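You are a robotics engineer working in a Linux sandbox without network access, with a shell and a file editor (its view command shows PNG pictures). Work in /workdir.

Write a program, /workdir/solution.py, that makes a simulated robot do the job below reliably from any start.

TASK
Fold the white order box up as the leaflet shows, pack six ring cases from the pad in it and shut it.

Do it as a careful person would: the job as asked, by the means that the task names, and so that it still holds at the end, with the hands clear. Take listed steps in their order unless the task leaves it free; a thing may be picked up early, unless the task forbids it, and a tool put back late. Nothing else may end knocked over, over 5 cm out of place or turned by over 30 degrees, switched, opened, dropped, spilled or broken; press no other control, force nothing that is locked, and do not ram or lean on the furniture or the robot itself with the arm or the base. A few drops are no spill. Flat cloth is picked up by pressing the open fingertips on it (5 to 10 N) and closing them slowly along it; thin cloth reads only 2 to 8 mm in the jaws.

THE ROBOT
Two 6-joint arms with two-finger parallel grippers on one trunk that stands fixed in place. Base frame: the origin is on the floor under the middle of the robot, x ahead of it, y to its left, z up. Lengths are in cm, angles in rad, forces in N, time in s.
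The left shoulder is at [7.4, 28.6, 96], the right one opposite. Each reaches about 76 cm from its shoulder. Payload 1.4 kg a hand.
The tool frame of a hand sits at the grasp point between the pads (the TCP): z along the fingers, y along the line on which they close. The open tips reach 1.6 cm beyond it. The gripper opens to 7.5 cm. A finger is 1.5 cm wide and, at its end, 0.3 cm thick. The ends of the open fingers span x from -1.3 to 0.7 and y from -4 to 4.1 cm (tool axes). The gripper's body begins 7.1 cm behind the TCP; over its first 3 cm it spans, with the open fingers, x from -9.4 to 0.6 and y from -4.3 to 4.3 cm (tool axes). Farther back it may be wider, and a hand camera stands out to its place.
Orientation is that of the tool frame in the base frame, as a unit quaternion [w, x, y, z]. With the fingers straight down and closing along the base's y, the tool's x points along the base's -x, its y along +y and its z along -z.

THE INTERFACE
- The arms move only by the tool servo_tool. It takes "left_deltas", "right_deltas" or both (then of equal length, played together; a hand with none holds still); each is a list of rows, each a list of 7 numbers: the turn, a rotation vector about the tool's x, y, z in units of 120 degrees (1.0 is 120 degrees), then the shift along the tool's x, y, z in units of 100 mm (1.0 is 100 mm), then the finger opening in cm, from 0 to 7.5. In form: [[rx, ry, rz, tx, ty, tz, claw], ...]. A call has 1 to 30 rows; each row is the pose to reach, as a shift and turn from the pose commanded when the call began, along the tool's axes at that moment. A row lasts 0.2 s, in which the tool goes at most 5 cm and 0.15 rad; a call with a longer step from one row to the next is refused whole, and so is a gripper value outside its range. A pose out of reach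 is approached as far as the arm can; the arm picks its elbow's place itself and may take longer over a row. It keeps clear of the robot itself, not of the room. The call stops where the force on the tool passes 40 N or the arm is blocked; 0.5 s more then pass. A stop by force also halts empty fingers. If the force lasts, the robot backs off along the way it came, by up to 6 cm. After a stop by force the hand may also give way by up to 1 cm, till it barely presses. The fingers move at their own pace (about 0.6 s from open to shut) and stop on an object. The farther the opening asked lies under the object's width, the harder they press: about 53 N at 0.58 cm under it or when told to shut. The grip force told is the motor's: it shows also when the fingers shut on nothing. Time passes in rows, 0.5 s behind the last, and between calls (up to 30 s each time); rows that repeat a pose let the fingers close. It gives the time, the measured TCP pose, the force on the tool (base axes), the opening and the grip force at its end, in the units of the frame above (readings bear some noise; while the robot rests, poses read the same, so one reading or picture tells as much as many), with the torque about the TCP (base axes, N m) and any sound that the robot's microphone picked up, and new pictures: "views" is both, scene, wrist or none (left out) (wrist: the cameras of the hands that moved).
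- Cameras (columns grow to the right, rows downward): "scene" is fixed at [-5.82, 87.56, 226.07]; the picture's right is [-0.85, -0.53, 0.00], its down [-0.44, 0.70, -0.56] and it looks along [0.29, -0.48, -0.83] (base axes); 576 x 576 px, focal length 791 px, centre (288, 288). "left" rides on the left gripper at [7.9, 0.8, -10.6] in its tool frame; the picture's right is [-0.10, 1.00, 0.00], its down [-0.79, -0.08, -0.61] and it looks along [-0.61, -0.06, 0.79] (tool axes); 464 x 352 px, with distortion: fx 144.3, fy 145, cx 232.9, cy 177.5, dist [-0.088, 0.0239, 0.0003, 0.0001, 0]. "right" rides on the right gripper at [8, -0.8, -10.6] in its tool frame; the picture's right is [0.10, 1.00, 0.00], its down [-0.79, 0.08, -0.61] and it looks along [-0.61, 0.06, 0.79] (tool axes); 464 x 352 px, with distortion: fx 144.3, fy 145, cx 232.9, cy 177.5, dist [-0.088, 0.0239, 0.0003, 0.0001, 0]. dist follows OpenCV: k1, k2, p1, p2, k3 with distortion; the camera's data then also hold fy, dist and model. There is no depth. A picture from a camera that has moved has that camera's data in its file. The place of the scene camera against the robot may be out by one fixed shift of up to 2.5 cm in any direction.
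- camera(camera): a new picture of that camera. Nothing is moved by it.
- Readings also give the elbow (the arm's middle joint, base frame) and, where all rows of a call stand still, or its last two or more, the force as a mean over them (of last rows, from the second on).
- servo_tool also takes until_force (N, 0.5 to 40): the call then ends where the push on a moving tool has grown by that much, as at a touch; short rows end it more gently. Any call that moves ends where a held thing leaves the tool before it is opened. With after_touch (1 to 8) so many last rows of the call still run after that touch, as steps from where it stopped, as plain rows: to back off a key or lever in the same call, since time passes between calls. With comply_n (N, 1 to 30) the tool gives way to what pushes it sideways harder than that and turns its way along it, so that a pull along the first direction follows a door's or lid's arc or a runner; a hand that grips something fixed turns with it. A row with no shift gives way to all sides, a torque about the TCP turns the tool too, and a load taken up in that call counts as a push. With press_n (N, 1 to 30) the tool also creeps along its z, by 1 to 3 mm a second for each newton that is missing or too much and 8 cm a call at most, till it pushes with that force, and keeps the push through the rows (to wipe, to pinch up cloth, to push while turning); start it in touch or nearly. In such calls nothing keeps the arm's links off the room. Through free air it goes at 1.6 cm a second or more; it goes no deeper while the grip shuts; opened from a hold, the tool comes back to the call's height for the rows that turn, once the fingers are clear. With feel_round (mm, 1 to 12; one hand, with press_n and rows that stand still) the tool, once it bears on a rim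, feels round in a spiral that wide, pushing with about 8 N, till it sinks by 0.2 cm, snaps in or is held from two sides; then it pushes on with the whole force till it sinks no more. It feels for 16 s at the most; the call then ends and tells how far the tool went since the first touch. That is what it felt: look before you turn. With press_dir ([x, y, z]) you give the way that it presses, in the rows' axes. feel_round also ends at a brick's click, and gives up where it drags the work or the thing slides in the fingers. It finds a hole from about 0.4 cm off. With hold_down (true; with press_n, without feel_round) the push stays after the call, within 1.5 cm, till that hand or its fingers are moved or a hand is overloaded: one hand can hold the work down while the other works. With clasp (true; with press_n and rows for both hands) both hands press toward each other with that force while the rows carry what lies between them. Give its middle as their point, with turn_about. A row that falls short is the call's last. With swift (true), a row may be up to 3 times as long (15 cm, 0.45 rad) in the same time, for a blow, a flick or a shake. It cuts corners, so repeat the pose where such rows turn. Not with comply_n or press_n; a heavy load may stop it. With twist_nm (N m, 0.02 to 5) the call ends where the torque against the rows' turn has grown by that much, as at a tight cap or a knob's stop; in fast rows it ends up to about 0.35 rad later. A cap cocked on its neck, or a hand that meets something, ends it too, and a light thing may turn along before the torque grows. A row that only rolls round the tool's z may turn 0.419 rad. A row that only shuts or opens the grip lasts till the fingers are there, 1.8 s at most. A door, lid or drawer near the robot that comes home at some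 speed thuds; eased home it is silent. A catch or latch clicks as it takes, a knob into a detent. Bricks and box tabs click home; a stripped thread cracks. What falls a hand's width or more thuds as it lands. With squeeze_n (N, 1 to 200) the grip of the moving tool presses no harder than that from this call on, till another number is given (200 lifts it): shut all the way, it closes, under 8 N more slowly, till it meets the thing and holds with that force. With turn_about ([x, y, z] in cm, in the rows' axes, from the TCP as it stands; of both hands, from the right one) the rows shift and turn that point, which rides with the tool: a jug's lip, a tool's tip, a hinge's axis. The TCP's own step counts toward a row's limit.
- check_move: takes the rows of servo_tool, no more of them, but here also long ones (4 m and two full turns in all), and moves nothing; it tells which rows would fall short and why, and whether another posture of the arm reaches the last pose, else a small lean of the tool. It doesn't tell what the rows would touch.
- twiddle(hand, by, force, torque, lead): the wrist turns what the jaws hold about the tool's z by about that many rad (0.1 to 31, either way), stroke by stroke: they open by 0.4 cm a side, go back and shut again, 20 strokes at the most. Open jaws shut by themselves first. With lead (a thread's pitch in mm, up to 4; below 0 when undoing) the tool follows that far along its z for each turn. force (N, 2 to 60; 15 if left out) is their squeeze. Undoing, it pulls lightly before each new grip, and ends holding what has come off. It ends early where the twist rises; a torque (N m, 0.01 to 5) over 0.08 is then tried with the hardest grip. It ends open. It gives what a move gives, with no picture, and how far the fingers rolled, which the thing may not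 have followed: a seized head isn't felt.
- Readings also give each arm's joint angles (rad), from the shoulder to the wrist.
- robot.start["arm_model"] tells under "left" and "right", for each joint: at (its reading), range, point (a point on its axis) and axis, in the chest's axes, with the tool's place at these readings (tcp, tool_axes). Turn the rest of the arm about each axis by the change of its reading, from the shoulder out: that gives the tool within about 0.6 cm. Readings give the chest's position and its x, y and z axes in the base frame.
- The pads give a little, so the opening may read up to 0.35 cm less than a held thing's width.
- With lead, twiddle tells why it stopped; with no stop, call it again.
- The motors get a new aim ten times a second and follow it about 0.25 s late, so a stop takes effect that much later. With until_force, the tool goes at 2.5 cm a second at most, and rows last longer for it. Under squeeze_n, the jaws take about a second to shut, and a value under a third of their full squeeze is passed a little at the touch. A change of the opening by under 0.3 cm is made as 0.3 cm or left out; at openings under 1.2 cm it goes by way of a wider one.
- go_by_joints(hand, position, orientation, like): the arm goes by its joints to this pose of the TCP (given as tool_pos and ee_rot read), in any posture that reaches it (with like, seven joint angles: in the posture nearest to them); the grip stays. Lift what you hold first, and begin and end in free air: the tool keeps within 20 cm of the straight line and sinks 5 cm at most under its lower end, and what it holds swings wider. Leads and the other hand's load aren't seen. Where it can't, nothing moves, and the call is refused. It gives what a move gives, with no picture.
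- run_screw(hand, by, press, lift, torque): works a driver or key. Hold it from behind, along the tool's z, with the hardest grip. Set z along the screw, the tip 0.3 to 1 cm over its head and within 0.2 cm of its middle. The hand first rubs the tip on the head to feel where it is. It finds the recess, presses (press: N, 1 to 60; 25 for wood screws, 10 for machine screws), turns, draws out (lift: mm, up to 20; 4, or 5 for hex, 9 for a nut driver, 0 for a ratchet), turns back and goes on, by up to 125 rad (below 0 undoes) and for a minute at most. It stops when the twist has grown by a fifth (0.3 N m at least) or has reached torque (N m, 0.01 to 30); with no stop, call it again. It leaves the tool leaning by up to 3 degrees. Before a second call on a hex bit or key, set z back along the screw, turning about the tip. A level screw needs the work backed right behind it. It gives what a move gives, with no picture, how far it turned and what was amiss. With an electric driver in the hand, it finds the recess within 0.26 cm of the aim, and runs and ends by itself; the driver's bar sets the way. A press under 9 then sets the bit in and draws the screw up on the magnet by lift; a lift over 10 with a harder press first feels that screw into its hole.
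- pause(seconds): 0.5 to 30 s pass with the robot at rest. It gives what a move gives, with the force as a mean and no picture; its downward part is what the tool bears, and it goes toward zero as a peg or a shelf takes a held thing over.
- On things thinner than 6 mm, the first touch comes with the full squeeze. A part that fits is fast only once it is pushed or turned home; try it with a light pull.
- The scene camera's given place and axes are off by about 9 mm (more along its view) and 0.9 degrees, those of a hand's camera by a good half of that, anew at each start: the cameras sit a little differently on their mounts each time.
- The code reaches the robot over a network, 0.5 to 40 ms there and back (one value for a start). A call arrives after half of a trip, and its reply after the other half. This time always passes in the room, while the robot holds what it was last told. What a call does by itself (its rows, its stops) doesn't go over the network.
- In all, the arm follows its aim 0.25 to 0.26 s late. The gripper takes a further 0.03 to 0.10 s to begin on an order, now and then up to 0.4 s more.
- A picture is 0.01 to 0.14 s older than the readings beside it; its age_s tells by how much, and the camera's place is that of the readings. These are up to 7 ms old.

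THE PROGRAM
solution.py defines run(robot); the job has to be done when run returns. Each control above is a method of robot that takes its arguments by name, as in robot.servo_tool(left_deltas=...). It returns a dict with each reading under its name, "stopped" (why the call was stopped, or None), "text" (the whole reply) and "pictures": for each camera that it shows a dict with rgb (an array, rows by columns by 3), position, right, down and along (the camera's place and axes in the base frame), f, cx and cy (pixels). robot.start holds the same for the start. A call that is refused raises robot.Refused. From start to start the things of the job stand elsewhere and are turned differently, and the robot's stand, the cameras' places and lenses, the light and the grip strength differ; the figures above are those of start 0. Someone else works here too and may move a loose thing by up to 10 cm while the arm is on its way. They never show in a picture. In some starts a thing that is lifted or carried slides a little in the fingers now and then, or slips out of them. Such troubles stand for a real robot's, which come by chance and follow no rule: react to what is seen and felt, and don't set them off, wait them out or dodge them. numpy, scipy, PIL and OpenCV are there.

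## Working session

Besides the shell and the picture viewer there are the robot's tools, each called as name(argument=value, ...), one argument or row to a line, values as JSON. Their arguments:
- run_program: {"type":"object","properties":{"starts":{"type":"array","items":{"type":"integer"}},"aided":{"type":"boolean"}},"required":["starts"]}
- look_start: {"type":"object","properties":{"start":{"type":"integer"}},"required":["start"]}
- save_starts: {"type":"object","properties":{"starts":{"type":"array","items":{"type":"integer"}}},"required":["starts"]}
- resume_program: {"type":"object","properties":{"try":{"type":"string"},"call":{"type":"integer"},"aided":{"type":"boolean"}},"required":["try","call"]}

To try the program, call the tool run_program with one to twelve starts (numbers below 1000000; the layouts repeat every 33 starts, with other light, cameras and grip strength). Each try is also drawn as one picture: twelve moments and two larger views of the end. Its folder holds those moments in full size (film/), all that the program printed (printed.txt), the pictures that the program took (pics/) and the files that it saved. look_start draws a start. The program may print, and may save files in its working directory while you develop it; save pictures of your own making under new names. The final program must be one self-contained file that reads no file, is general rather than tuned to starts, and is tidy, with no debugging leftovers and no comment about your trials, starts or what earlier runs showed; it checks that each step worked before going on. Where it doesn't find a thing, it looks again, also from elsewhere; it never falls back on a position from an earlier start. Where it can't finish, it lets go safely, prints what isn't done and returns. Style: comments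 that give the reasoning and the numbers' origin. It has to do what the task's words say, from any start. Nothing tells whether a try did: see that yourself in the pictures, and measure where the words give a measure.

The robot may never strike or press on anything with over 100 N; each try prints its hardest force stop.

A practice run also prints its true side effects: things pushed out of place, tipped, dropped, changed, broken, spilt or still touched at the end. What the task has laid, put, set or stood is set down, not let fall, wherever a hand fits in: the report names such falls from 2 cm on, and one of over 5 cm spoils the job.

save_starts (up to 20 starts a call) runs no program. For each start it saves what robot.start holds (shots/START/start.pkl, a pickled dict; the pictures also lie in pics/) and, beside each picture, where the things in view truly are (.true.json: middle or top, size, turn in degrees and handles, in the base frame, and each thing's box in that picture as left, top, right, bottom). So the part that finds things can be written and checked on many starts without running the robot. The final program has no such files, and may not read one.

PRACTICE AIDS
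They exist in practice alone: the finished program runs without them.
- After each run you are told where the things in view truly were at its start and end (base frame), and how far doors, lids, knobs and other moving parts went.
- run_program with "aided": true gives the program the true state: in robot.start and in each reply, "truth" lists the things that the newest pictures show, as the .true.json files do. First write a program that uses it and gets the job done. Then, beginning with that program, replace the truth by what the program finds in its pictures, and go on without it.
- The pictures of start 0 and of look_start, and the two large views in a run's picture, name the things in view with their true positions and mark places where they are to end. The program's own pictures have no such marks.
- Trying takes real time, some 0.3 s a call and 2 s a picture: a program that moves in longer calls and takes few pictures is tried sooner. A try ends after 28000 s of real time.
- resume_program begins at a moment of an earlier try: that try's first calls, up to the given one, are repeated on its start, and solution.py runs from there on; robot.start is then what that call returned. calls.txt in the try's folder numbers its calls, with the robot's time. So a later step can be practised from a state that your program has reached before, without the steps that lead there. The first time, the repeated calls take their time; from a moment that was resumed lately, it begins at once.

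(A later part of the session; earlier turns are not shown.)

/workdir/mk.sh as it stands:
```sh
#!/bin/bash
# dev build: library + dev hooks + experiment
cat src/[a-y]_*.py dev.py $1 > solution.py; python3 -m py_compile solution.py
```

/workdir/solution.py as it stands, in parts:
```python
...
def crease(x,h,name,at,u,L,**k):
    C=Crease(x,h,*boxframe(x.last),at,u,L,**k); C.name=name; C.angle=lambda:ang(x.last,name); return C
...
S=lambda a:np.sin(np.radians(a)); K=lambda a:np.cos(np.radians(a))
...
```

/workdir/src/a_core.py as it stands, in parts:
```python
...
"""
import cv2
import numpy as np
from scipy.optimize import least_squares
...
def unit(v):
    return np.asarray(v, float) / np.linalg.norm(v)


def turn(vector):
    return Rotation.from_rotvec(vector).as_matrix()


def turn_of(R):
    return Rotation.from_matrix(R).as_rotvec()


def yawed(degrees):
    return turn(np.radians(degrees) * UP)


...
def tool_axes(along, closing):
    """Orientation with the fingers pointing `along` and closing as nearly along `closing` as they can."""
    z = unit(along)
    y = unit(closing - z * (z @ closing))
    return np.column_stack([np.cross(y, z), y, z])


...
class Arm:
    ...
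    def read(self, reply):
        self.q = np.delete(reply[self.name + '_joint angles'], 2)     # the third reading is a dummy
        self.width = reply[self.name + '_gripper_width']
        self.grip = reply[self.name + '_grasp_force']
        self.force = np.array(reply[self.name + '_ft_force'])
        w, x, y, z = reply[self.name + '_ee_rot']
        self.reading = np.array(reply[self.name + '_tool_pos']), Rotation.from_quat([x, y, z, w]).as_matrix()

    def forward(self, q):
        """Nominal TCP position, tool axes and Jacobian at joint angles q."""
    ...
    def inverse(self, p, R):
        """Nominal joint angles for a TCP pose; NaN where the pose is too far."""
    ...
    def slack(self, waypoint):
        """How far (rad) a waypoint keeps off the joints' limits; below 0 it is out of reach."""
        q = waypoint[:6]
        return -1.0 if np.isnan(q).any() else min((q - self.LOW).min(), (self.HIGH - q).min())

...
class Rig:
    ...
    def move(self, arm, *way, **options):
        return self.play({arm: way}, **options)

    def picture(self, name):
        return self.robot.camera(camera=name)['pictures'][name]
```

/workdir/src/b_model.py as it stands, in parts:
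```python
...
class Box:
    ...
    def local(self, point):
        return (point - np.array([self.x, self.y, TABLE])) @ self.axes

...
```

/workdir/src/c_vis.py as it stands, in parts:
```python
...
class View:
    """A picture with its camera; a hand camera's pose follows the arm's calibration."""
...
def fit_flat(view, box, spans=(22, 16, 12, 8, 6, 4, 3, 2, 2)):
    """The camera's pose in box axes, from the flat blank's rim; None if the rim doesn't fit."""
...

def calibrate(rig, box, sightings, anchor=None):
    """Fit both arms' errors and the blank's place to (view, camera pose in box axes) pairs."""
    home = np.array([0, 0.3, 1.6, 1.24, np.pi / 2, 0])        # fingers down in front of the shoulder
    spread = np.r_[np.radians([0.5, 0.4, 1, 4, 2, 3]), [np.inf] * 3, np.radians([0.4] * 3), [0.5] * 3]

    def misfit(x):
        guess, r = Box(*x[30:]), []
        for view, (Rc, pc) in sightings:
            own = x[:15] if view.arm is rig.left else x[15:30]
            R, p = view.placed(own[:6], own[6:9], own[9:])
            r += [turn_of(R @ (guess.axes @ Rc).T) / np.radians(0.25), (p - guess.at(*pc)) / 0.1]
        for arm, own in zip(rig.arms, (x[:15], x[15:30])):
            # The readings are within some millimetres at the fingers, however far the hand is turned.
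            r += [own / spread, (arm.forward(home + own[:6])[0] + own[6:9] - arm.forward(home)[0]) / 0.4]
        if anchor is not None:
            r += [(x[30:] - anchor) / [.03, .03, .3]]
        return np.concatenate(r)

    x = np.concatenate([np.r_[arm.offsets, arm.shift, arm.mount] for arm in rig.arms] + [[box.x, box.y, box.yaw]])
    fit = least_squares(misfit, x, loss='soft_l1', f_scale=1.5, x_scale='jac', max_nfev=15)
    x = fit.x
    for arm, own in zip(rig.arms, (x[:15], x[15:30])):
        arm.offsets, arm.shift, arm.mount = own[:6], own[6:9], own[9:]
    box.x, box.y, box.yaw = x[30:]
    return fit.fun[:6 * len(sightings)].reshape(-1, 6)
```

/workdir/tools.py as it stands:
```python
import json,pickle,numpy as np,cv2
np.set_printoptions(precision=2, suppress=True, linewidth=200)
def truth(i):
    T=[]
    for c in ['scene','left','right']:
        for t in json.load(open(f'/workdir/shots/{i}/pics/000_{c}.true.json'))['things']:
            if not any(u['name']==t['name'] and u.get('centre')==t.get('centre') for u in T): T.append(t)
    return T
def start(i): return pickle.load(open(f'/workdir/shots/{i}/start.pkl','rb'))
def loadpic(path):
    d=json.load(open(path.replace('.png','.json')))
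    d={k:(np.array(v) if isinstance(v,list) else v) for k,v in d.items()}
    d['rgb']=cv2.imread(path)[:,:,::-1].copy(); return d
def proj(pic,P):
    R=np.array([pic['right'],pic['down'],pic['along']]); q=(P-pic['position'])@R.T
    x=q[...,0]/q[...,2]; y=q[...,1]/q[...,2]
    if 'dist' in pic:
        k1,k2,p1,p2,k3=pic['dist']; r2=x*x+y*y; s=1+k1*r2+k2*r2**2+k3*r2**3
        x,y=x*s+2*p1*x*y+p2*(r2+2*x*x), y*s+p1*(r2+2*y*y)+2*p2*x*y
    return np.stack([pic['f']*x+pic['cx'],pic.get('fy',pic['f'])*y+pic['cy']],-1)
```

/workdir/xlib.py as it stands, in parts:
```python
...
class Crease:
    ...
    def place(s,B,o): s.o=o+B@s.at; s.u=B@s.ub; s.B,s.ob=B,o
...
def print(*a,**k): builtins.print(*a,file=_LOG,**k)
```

View /workdir/tmp/a.png

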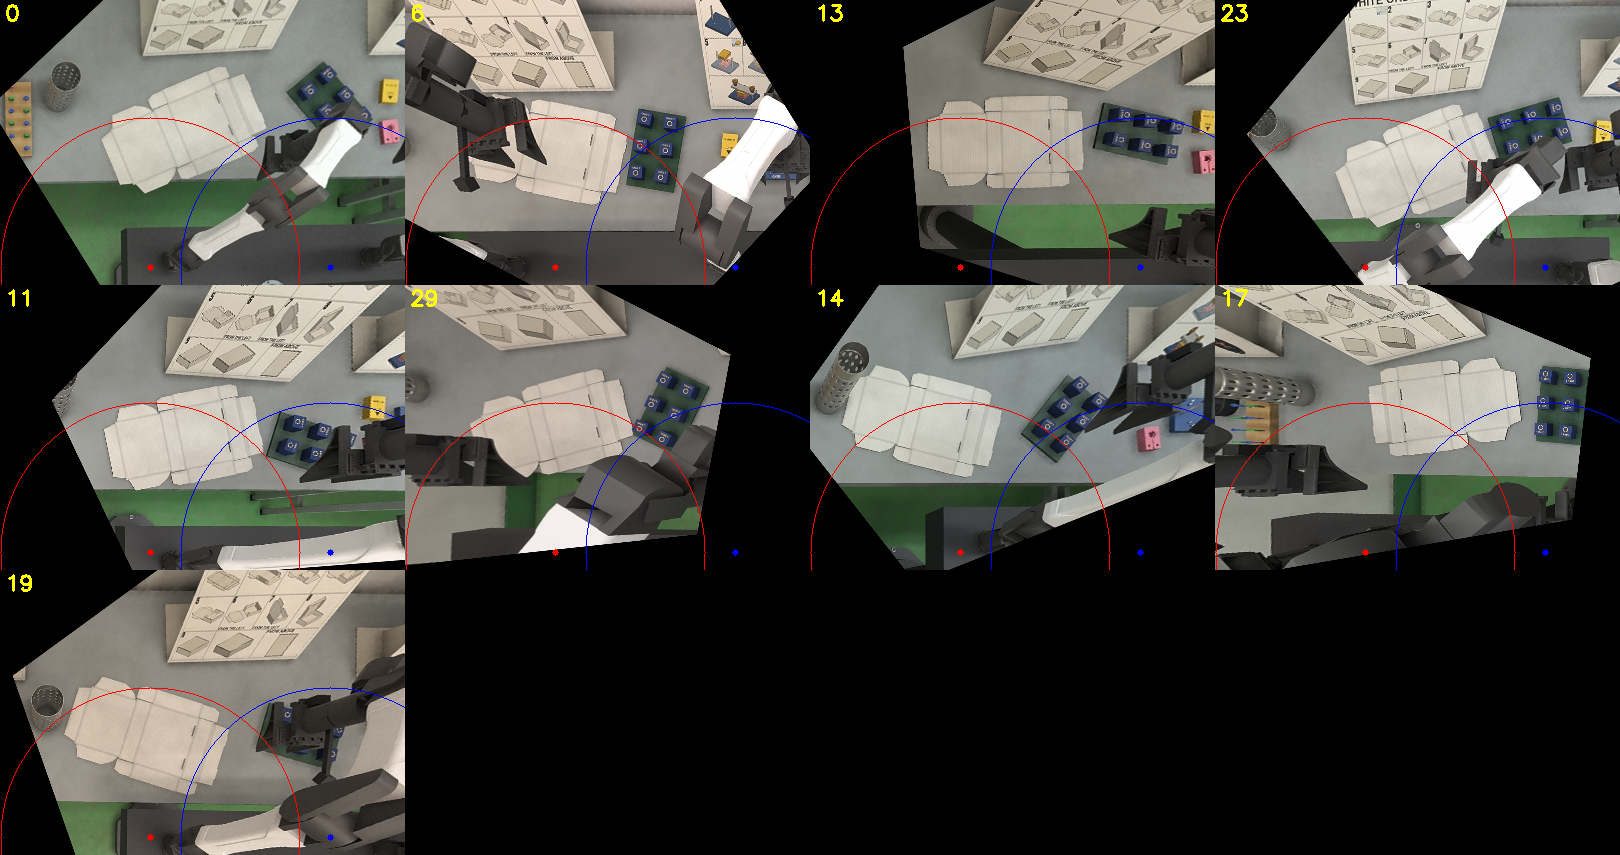

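```bash
cd /workdir && python3 - <<'E'
import re
s=open('src/c_vis.py').read()
s=s.replace('''def calibrate(rig, box, sightings, anchor=None):
    """Fit both arms' errors and the blank's place to (view, camera pose in box axes) pairs."""''','''def calibrate(rig, box, sightings, touches=(), anchor=None):
    """Fit both arms' errors and the blank's place.

    sightings: (view, camera pose in box axes); touches: (arm, joint angles with the fingers' ends on the blank).
    """''')
s=s.replace('''        for arm, own in zip(rig.arms, (x[:15], x[15:30])):
            # The readings''','''        for arm, q in touches:
            own = x[:15] if arm is rig.left else x[15:30]
            p, R, _ = arm.forward(q + own[:6])
            r += [[((p + own[6:9] + R @ TIP)[2] - TABLE - CARD) / 0.03]]
        for arm, own in zip(rig.arms, (x[:15], x[15:30])):
            # The readings''')
open('src/c_vis.py','w').write(s)
E
cat > src/d_crease.py <<'E'


# ------------------------------------------------------------------------------------------- creases

INNER, MIDDLE, OUTER = 1, 0, -1
DOWN = np.diag([-1.0, 1.0, -1.0])               # fingers down, the camera on the robot's side
CAMERA, CAMERA_AXIS = np.array([7.9, 0, -10.6]), np.array([-0.61, 0, 0.79])       # in tool axes


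class Crease:
    """Poses of a hand in the upright plane across a level crease.

    u runs from the crease out along the flat panel, z up from the table. The fingers close in that plane.
    A positive lean lifts the outer finger: the hand's body leans in over the box.
    """

    def __init__(self, arm, origin, out, width, flip):
        self.arm, self.origin, self.out, self.width, self.flip = arm, origin, out, width, flip

    def pose(self, u, z, lean, gap, finger=INNER, press=0.0, on=None, inward=0.0, slant=0.0):
        """Waypoint with the end of `finger` at (u, z), pushing down and inward through the finger `on`."""
        closing = self.out * cos(lean) + UP * sin(lean)
        R = tool_axes(self.out * sin(lean) - UP * cos(lean), self.flip * closing) @ turn([0, np.radians(slant), 0])
        middle = self.origin + self.out * u + UP * z + closing * finger * gap / 2
        at = middle - closing * (finger if on is None else on) * (gap + CARD) / 2
        return self.arm.aim(middle, R, gap, -press * UP - inward * self.out, at)

    def now(self):
        """u and z of the inner finger's end, and the lean, as read."""
        middle, R = self.arm.tip()
        closing = self.flip * R[:, 1]
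        inner = middle - closing * self.arm.width / 2 - self.origin
        return inner @ self.out, inner[2], np.degrees(np.arcsin(closing[2]))
E
cat > src/e_survey.py <<'E'


def view_pose(arm, target, distance, heading, pitch=0.0, slant=0.0):
    """Waypoint from which the hand's camera looks at `target`; heading 0 looks away from the shoulder."""
    away = np.degrees(np.arctan2(*(target - arm.root)[1::-1]))
    R = yawed(away) @ turn(np.radians([slant, -pitch, 0])) @ yawed(heading) @ DOWN
    return arm.aim(target - R @ (distance * CAMERA_AXIS + CAMERA - TIP), R, OPEN)


def park(rig, arm):
    """Take a hand up and out of the other's way."""
    rig.move(arm, arm.aim(np.array([28, -38.0 * arm.side, 100]), DOWN, OPEN))


def survey(rig, box, anchor=None):
    sightings, touches = [], []
    looks = [(0, 0, 0), (60, 15, 15), (75, -10, -15), (0, 25, -20), (-70, -10, 15), (-60, 20, -10), (0, -12, 15)]
    for arm, target in ((rig.right, box.at(0, -8)), (rig.left, box.at(0, 4))):
        park(rig, rig.left if arm is rig.right else rig.right)
        for heading, pitch, slant in looks:
            for distance, back in ((27, 0), (30, 0), (33, 3), (36, 6), (40, 10), (44, 14)):
                aim = target + back * unit((arm.root - target) * [1, 1, 0])
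                w = view_pose(arm, aim, distance, heading, pitch, slant)
                tip = arm.tip(w)[0]
                if arm.slack(w) > 0.08 and tip[2] > TABLE + 8 and tip[0] > 26:
                    rig.move(arm, w)
                    view = View(rig.picture(arm.name), arm)
                    found = fit_flat(view, box)
                    log('survey', arm.name, heading, pitch, slant, distance, tip.round(0), found is not None)
                    if found:
                        sightings.append((view, found))
                        if len(sightings) % 3 == 1:
                            calibrate(rig, box, sightings, touches, anchor)
                    break
        calibrate(rig, box, sightings, touches, anchor)
        spots = [box.at(X, Y, CARD) for X, Y in ((-5, 0), (-7, -12), (-7, -16.5), (-12.5, -11))]
        poses = [(spot, yawed(np.degrees(np.arctan2(*(spot - arm.root)[1::-1]))) @ turn([0, -np.radians(lean), 0]) @ DOWN)
                 for lean in (0, 15, 30) for spot in spots]
        for spot, R in poses:
            if arm.slack(arm.aim(spot + 6 * UP, R, 0)) > 0.03:
                rig.move(arm, *[arm.aim(spot + z * UP, R, 0) for z in (6, 3, 1.5, 0.8, 0.3)],
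                         *[arm.aim(spot, R, 0, -f * UP) for f in (0, 4, 8, 10, 10)])
                log('touch', arm.name, box.local(arm.tip()[0]), box.local(spot), R[2, 2], arm.force)
                if R[2, 2] < -0.99:
                    touches.append((arm, arm.q))
                rig.move(arm, arm.aim(spot + 2 * UP, R, 0), arm.aim(spot + 8 * UP, R, OPEN))
                break
    r = calibrate(rig, box, sightings, touches, anchor)
    log('residuals', abs(r).max(0), len(sightings))
    for arm in rig.arms:
        log(arm.name, np.degrees(arm.offsets), arm.shift, np.degrees(arm.mount[:3]), arm.mount[3:])
E
cat > dev.py <<'E'


# ---- dev hooks
import pickle, os
np.set_printoptions(precision=2, suppress=True, linewidth=200)
_LOG = open('log.txt', 'w', buffering=1)
def log(*a): print(*[round(float(v), 2) if isinstance(v, (float, np.floating)) else v for v in a], file=_LOG)
def true_box(rig, box=None, reply=None):
    box = box or Box(0, 0, 0)
    for t in (reply or rig.reply).get('truth', []):
        n = t['name']
        if n == 'white order box':
            box.x, box.y, box.yaw = *t['centre'][:2], t['yaw']
        elif n.startswith('white order box ') and 'now' in t:
            box.angles[n[16:]] = t['now']
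    return box
def show(rig, box, tag=''):
    b = true_box(rig, Box(box.x, box.y, box.yaw, box.angles))
    log(tag, 't', rig.reply['t'], 'box', b.x, b.y, b.yaw, ' '.join('%s=%.0f' % (''.join(w[0] for w in n.split()), a) for n, a in b.angles.items() if abs(a) > 1))
def state_key(rig):
    return '%.2f_%.2f' % tuple(rig.picture('scene')['position'][:2])
def save_state(rig):
    pickle.dump((state_key(rig), [(a.offsets, a.shift, a.mount) for a in rig.arms]), open('state.pkl', 'wb'))
def load_state(rig):
    import glob
    key = state_key(rig)
    for f in sorted(glob.glob('/workdir/runs/*/state.pkl'))[::-1]:
        k, arms = pickle.load(open(f, 'rb'))
        if k == key:
            for a, v in zip(rig.arms, arms): a.offsets, a.shift, a.mount = v
            log('state from', f)
            return True
    log('no state')
    return False
E
cat > exp17.py <<'E'

def lift(rig, c, name, box, F=16, da=2.5, H=2, on=0, slant=0, top=9, a=.5, off=.9, w1=1.2):
    P = c.pose
    th = box.angles[name]; e = c.width * cos(th); w = min(OPEN, e + w1); w2 = e - a
    def O(z, w, F=0, u=0):
        return P(e + off + u, z, da - np.degrees(np.arcsin(CARD / w)), w, OUTER, F, on, H if F else 0, slant)
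    dz = .75 * abs(sin(slant))
    rig.move(c.arm, *[O(z + dz, w) for z in (2.5, 1.5, 1.5, .7, .1)], *[O(dz, w, f * F) for f in (.35, .7, 1, 1)])
    n0 = c.now()
    ok = rig.move(c.arm, *[O(dz, w2, F, -(w - w2) / 2)] * 3); g = c.arm.grip
    u, z, al = c.now(); a = e - c.arm.width; u -= a
    ok2 = rig.move(c.arm, *[P(u + a * cos(t) - .15 * sin(t), dz + .15 + a * sin(t) + .15 * cos(t), t + al, w2, press=F, slant=slant) for t in list(np.arange(-al, top, 7)) + [top] * 6])
    b = true_box(rig)
    log('RES', name, 'F', F, 'da', da, 'H', H, 'on', on, 'sl', slant, 'g', g, c.arm.grip, 'ang', th, b.angles[name], 'z', n0[1], z, 'al', n0[2], al, 'u', n0[0], ok, ok2)
    rig.move(c.arm, P(u + a * cos(top), dz + .3 + a * sin(top), top + al, min(OPEN, w2 + 1), press=F / 3, slant=slant), P(u - .3, 1.2, 0, OPEN), P(u - .5, 2, 0, OPEN))

CR = {'left side': ((-SIDE_X, 0), (-1, 0), SIDE_WIDTH), 'right side': ((SIDE_X, 0), (1, 0), SIDE_WIDTH),
      'left lid wing': ((-WING_X, 22), (-1, 0), WING_WIDTH), 'right lid wing': ((WING_X, 22), (1, 0), WING_WIDTH),
      'lid flap': ((0, FLAP_Y), (0, 1), 4.0)}
def crease_of(arm, box, name, flip=None):
    at, out, L = CR[name]
    cs = [Crease(arm, box.at(*at), box.axes @ [*out, 0], L, f) for f in ((flip,) if flip else (1, -1))]
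    sc = lambda c: min(arm.slack(c.pose(0, z, a, 5)) for a in (-5, 15) for z in (0, 6))
    c = max(cs, key=sc); c.score = sc(c)
    return c

def run(robot):
    rig = Rig(robot); box = true_box(rig)
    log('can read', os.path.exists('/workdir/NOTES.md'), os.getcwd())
    survey(rig, box, np.array([box.x, box.y, box.yaw]))
    save_state(rig)
    arm = rig.left
    for name in ('left side', 'lid flap', 'right lid wing', 'left lid wing'):
        true_box(rig, box); c = crease_of(arm, box, name); log(name, c.flip, c.score)
        if c.score < .03 or c.origin[0] < 27: continue
        rig.move(arm, c.pose(0, 7, 0, OPEN), views='both')
        for k in ({}, {'da': 1.5}, {'da': 3.5}, {'H': 4}, {'F': 21, 'H': 3}, {'on': .6}, {'on': .6, 'F': 21, 'H': 4, 'da': 1.5}, {'slant': 12}, {'slant': -12}):
            true_box(rig, box); c = crease_of(arm, box, name, c.flip)
            try: lift(rig, c, name, box, **k)
            except OutOfReach: log('reach', k)
        rig.move(arm, c.pose(0, 7, 0, OPEN))
E
./mk.sh exp17.py && echo ok
```

```text
ok
```

```bash
cd /workdir && cat > mock.py <<'E'
"""kinematic mock: python3 mock.py START -> catches python errors"""
import sys, os, copy, numpy as np, importlib.util
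sys.path.insert(0,'/workdir')
import tools
from scipy.spatial.transform import Rotation as Rot
os.makedirs('/workdir/tmp/mock',exist_ok=True); os.chdir('/workdir/tmp/mock')
spec=importlib.util.spec_from_file_location('sol','/workdir/solution.py'); S=importlib.util.module_from_spec(spec); spec.loader.exec_module(S)
class Refused(Exception): pass
class Robot:
    Refused=Refused
    def __init__(s,i):
        s.start=tools.start(i); s.start['truth']=tools.truth(i); s.r=dict(s.start); s.arm={h:S.Arm(h,s.start) for h in('left','right')}
        s.r['stopped']=None; s.r['text']=''; s.calls=0
    def servo_tool(s,**k):
        s.calls+=1; n=0
        for h in('left','right'):
            if h+'_deltas' in k:
                a=s.arm[h]; p0,R0,_=a.forward(a.q); rows=np.array(k[h+'_deltas']); assert 1<=len(rows)<=30 and np.isfinite(rows).all(); n=len(rows)
                pl,Rl=p0,R0
                for r in rows:
                    p=p0+R0@r[3:6]*10; R=R0@S.turn(r[:3]*np.radians(120))
                    assert np.linalg.norm(p-pl)<=5 and np.linalg.norm(S.turn_of(Rl.T@R))<=.15,'step'
                    pl,Rl=p,R
                a.q=a.inverse(p,R); s.r[h+'_joint angles']=list(np.insert(a.q,2,0)); s.r[h+'_tool_pos']=list(p); q=Rot.from_matrix(R).as_quat(); s.r[h+'_ee_rot']=[q[3],*q[:3]]; s.r[h+'_gripper_width']=r[6]
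        s.r['t']=round(s.r['t']+n*.2+.5,1)
        return dict(s.r)
    def camera(s,camera): return dict(s.r)
    def pause(s,seconds): return dict(s.r)
for i in map(int,sys.argv[1:]):
    R=Robot(i); S.run(R); print(i,'calls',R.calls,'t',R.r['t'])
E
python3 mock.py 0 && cat tmp/mock/log.txt | cut -c1-150 | head -40
```

```text
0 calls 167 t 292.3
can read True /workdir/tmp/mock
survey right 0 0 0 36 [39. -5. 91.] True
survey right 60 15 15 33 [ 53. -10.  84.] True
survey right 0 25 -20 36 [32. -4. 83.] True
survey right -60 20 -10 33 [37.  9. 84.] True
touch right [-13.64 -11.31  -3.18] [-12.5 -11.    0.3] -1.0 [ 0.4  0.1 -1.1]
survey left 0 0 0 27 [42. 21. 84.] True
survey left 60 15 15 33 [35.  9. 84.] True
survey left 0 25 -20 36 [27. 29. 83.] True
survey left -60 20 -10 33 [41. 34. 84.] True
survey left 0 -12 15 33 [38. 18. 91.] True
touch left [-5.8   0.87 -2.66] [-5.   0.   0.3] -1.0 [-0.3  1.4  0.3]
residuals [ 4.57  4.92  4.46 13.26 10.99  5.1 ] 9
left [-0.3   0.37  1.56  1.06  2.72  0.19] [1.26 1.17 3.34] [-0.78  1.69  2.27] [ 0.54 -0.43  1.79]
right [-2.84 -0.23  0.87 -1.29 -2.15  0.12] [0.34 0.91 3.6 ] [-0.22  0.04  0.85] [ 0.85 -0.15  2.81]
left side -1 0.43
RES left side F 16 da 2.5 H 2 on 0 sl 0 g 0.0 0.0 ang 0.0 0.0 z -3.48 -3.39 al 0.61 -0.14 u 0.06 True True
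RES left side F 16 da 1.5 H 2 on 0 sl 0 g 0.0 0.0 ang 0.0 0.0 z -3.37 -3.31 al -0.08 -0.83 u 0.17 True True
RES left side F 16 da 3.5 H 2 on 0 sl 0 g 0.0 0.0 ang 0.0 0.0 z -3.59 -3.47 al 1.3 0.55 u -0.06 True True
RES left side F 16 da 2.5 H 4 on 0 sl 0 g 0.0 0.0 ang 0.0 0.0 z -3.15 -3.09 al -2.0 -2.73 u -1.27 True True
RES left side F 21 da 2.5 H 3 on 0 sl 0 g 0.0 0.0 ang 0.0 0.0 z -4.5 -4.4 al 0.41 -0.23 u -0.04 True True
RES left side F 16 da 2.5 H 2 on 0.6 sl 0 g 0.0 0.0 ang 0.0 0.0 z -3.67 -3.51 al 2.51 1.26 u 0.77 True True
RES left side F 21 da 1.5 H 4 on 0.6 sl 0 g 0.0 0.0 ang 0.0 0.0 z -4.51 -4.37 al 1.02 -0.27 u 0.39 True True
RES left side F 16 da 2.5 H 2 on 0 sl 12 g 0.0 0.0 ang 0.0 0.0 z -4.15 -4.06 al -0.31 -1.08 u -0.56 True True
RES left side F 16 da 2.5 H 2 on 0 sl -12 g 0.0 0.0 ang 0.0 0.0 z -3.1 -3.01 al 1.56 0.84 u 0.82 True True
lid flap 1 0.74
RES lid flap F 16 da 2.5 H 2 on 0 sl 0 g 0.0 0.0 ang 0.0 0.0 z -2.81 -2.77 al -2.52 -3.74 u -1.18 True True
RES lid flap F 16 da 1.5 H 2 on 0 sl 0 g 0.0 0.0 ang 0.0 0.0 z -2.73 -2.72 al -3.28 -4.5 u -1.1 True True
RES lid flap F 16 da 3.5 H 2 on 0 sl 0 g 0.0 0.0 ang 0.0 0.0 z -2.9 -2.83 al -1.77 -2.99 u -1.25 True True
RES lid flap F 16 da 2.5 H 4 on 0 sl 0 g 0.0 0.0 ang 0.0 0.0 z -2.67 -2.65 al -4.6 -5.81 u -2.18 True True
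RES lid flap F 21 da 2.5 H 3 on 0 sl 0 g 0.0 0.0 ang 0.0 0.0 z -3.66 -3.63 al -3.44 -4.54 u -1.63 True True
RES lid flap F 16 da 2.5 H 2 on 0.6 sl 0 g 0.0 0.0 ang 0.0 0.0 z -2.9 -2.82 al -1.01 -2.69 u -0.7 True True
RES lid flap F 21 da 1.5 H 4 on 0.6 sl 0 g 0.0 0.0 ang 0.0 0.0 z -3.64 -3.6 al -3.16 -4.86 u -1.4 True True
RES lid flap F 16 da 2.5 H 2 on 0 sl 12 g 0.0 0.0 ang 0.0 0.0 z -3.61 -3.56 al -2.52 -3.76 u -1.23 True True
RES lid flap F 16 da 2.5 H 2 on 0 sl -12 g 0.0 0.0 ang 0.0 0.0 z -2.4 -2.36 al -2.51 -3.74 u -1.11 True True
right lid wing -1 0.36
RES right lid wing F 16 da 2.5 H 2 on 0 sl 0 g 0.0 0.0 ang 0.0 0.0 z -5.05 -5.18 al -12.66 -13.49 u -6.6 True True
RES right lid wing F 16 da 1.5 H 2 on 0 sl 0 g 0.0 0.0 ang 0.0 0.0 z -4.98 -5.14 al -13.21 -14.04 u -6.35 True True
RES right lid wing F 16 da 3.5 H 2 on 0 sl 0 g 0.0 0.0 ang 0.0 0.0 z -5.12 -5.22 al -12.11 -12.94 u -6.85 True True
RES right lid wing F 16 da 2.5 H 4 on 0 sl 0 g 0.0 0.0 ang 0.0 0.0 z -4.92 -5.09 al -16.55 -17.36 u -8.46 True True
```

```bash
cd /workdir && python3 - <<'E'
s=open('src/e_survey.py').read()
a=s.index('def survey'); b=s.index('        calibrate(rig, box, sightings, touches, anchor)\n        spots')
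s=s[:a]+'''def survey_poses(arm, box, count):
    """Waypoints that show the blank from as different wrist postures as the arm allows."""
    options = []
    for Y, distance, heading, pitch, slant in product((-10, 0, 10), (26, 31, 36), (-80, -40, 0, 40, 80),
                                                      (-15, 0, 20), (-20, 0, 20)):
        w = view_pose(arm, box.at(-3, Y), distance, heading, pitch, slant)
        if arm.slack(w) > 0.1:
            tip = arm.tip(w)[0]
            X, Y, z = box.local(tip)            # low over the blank, or on the robot's side of it
            if 8 < z < 20 and tip[0] > 28 and X < 8 and Y < 20:
                options.append(w)
    options = np.array(options)
    chosen = [np.argmin(abs(options[:, 4:6] - [np.pi / 2, 0]).sum(1))]
    while len(chosen) < count:
        apart = np.linalg.norm((options[:, None, :6] - options[chosen, :6]) * [1, 1, 1, 1.5, 1.5, 0.6], axis=2)
        chosen.append(np.argmax(apart.min(1)))
    return sorted(options[chosen], key=lambda w: w[5])


def survey(rig, box, anchor=None):
    sightings, touches = [], []
    for arm, count in ((rig.right, 6), (rig.left, 7)):
        park(rig, rig.left if arm is rig.right else rig.right)
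        for w in survey_poses(arm, box, count):
            rig.move(arm, w)
            view = View(rig.picture(arm.name), arm)
            found = fit_flat(view, box)
            log('survey', arm.name, w, box.local(arm.tip()[0]).round(0), found is not None)
            if found:
                sightings.append((view, found))
                if sum(v.arm is arm for v, _ in sightings) == 1:
                    calibrate(rig, box, sightings, touches, anchor)
'''+s[b:]
open('src/e_survey.py','w').write(s)
s=open('src/a_core.py').read()
s=s.replace('import cv2\n','from itertools import product\n\nimport cv2\n')
open('src/a_core.py','w').write(s)
E
./mk.sh exp17.py; python3 mock.py 14 && grep -v RES tmp/mock/log.txt | cut -c1-150 | head -40
```

```text
14 calls 57 t 108.7
can read True /workdir/tmp/mock
survey right [ 1.11  0.96  0.95  0.91  1.95 -0.64  7.5 ] [ -4. -22.  10.] True
survey right [ 0.75  0.76  1.29  0.82  1.15 -0.18  7.5 ] [ -5. -30.  11.] True
survey right [0.99 0.65 1.39 0.75 1.57 0.   7.5 ] [ -9. -28.  12.] True
survey right [1.23 0.76 1.29 0.82 1.99 0.18 7.5 ] [-13. -27.  11.] True
survey right [0.87 0.96 0.95 0.91 1.19 0.64 7.5 ] [ -9. -21.  12.] True
survey right [1.07 0.94 0.97 0.88 1.6  0.78 7.5 ] [-13. -20.  10.] True
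touch right [ -8.67 -21.95  -5.48] [ -7.  -16.5   0.3] -0.87 [ 0.5 -0.3  0.1]
survey left [-0.64  0.7   1.29  1.32  1.27 -1.93  7.5 ] [-12.  16.  11.] True
survey left [ 0.34  0.13  2.35  0.37  1.98 -1.25  7.5 ] [-8. -6. 10.] True
survey left [ 0.26  0.81  1.27  1.38  1.88 -1.21  7.5 ] [-2. -6. 11.] True
survey left [-0.34  0.42  1.68  1.04  1.57 -0.    7.5 ] [-12.   4.  13.] True
survey left [-0.51  0.36  2.05  0.43  1.18  1.29  7.5 ] [-4.  4. 10.] True
survey left [ 0.52 -0.12  2.27  0.67  1.7   1.77  7.5 ] [ -9. -24.  15.] True
survey left [0.38 0.7  1.29 1.32 1.87 1.93 7.5 ] [  2. -18.  11.] True
touch left [-5.84 -0.34 -1.91] [-5.   0.   0.3] -1.0 [ 0.2  0.7 -0.3]
residuals [11.49  4.53 10.1  26.87 41.32 17.9 ] 13
left [-0.5   0.13  3.07 -3.1   1.99 -0.3 ] [-0.39 -0.34  3.36] [-0.32 -0.06  1.28] [-0.19  0.27  1.5 ]
right [-2.88 -1.85 -0.35  2.13 -1.67  0.77] [0.98 0.68 0.91] [-0.61 -0.6   1.74] [0.19 1.62 0.33]
left side 1 0.52
lid flap 1 -1.0
right lid wing 1 -1.0
left lid wing 1 -0.12
```

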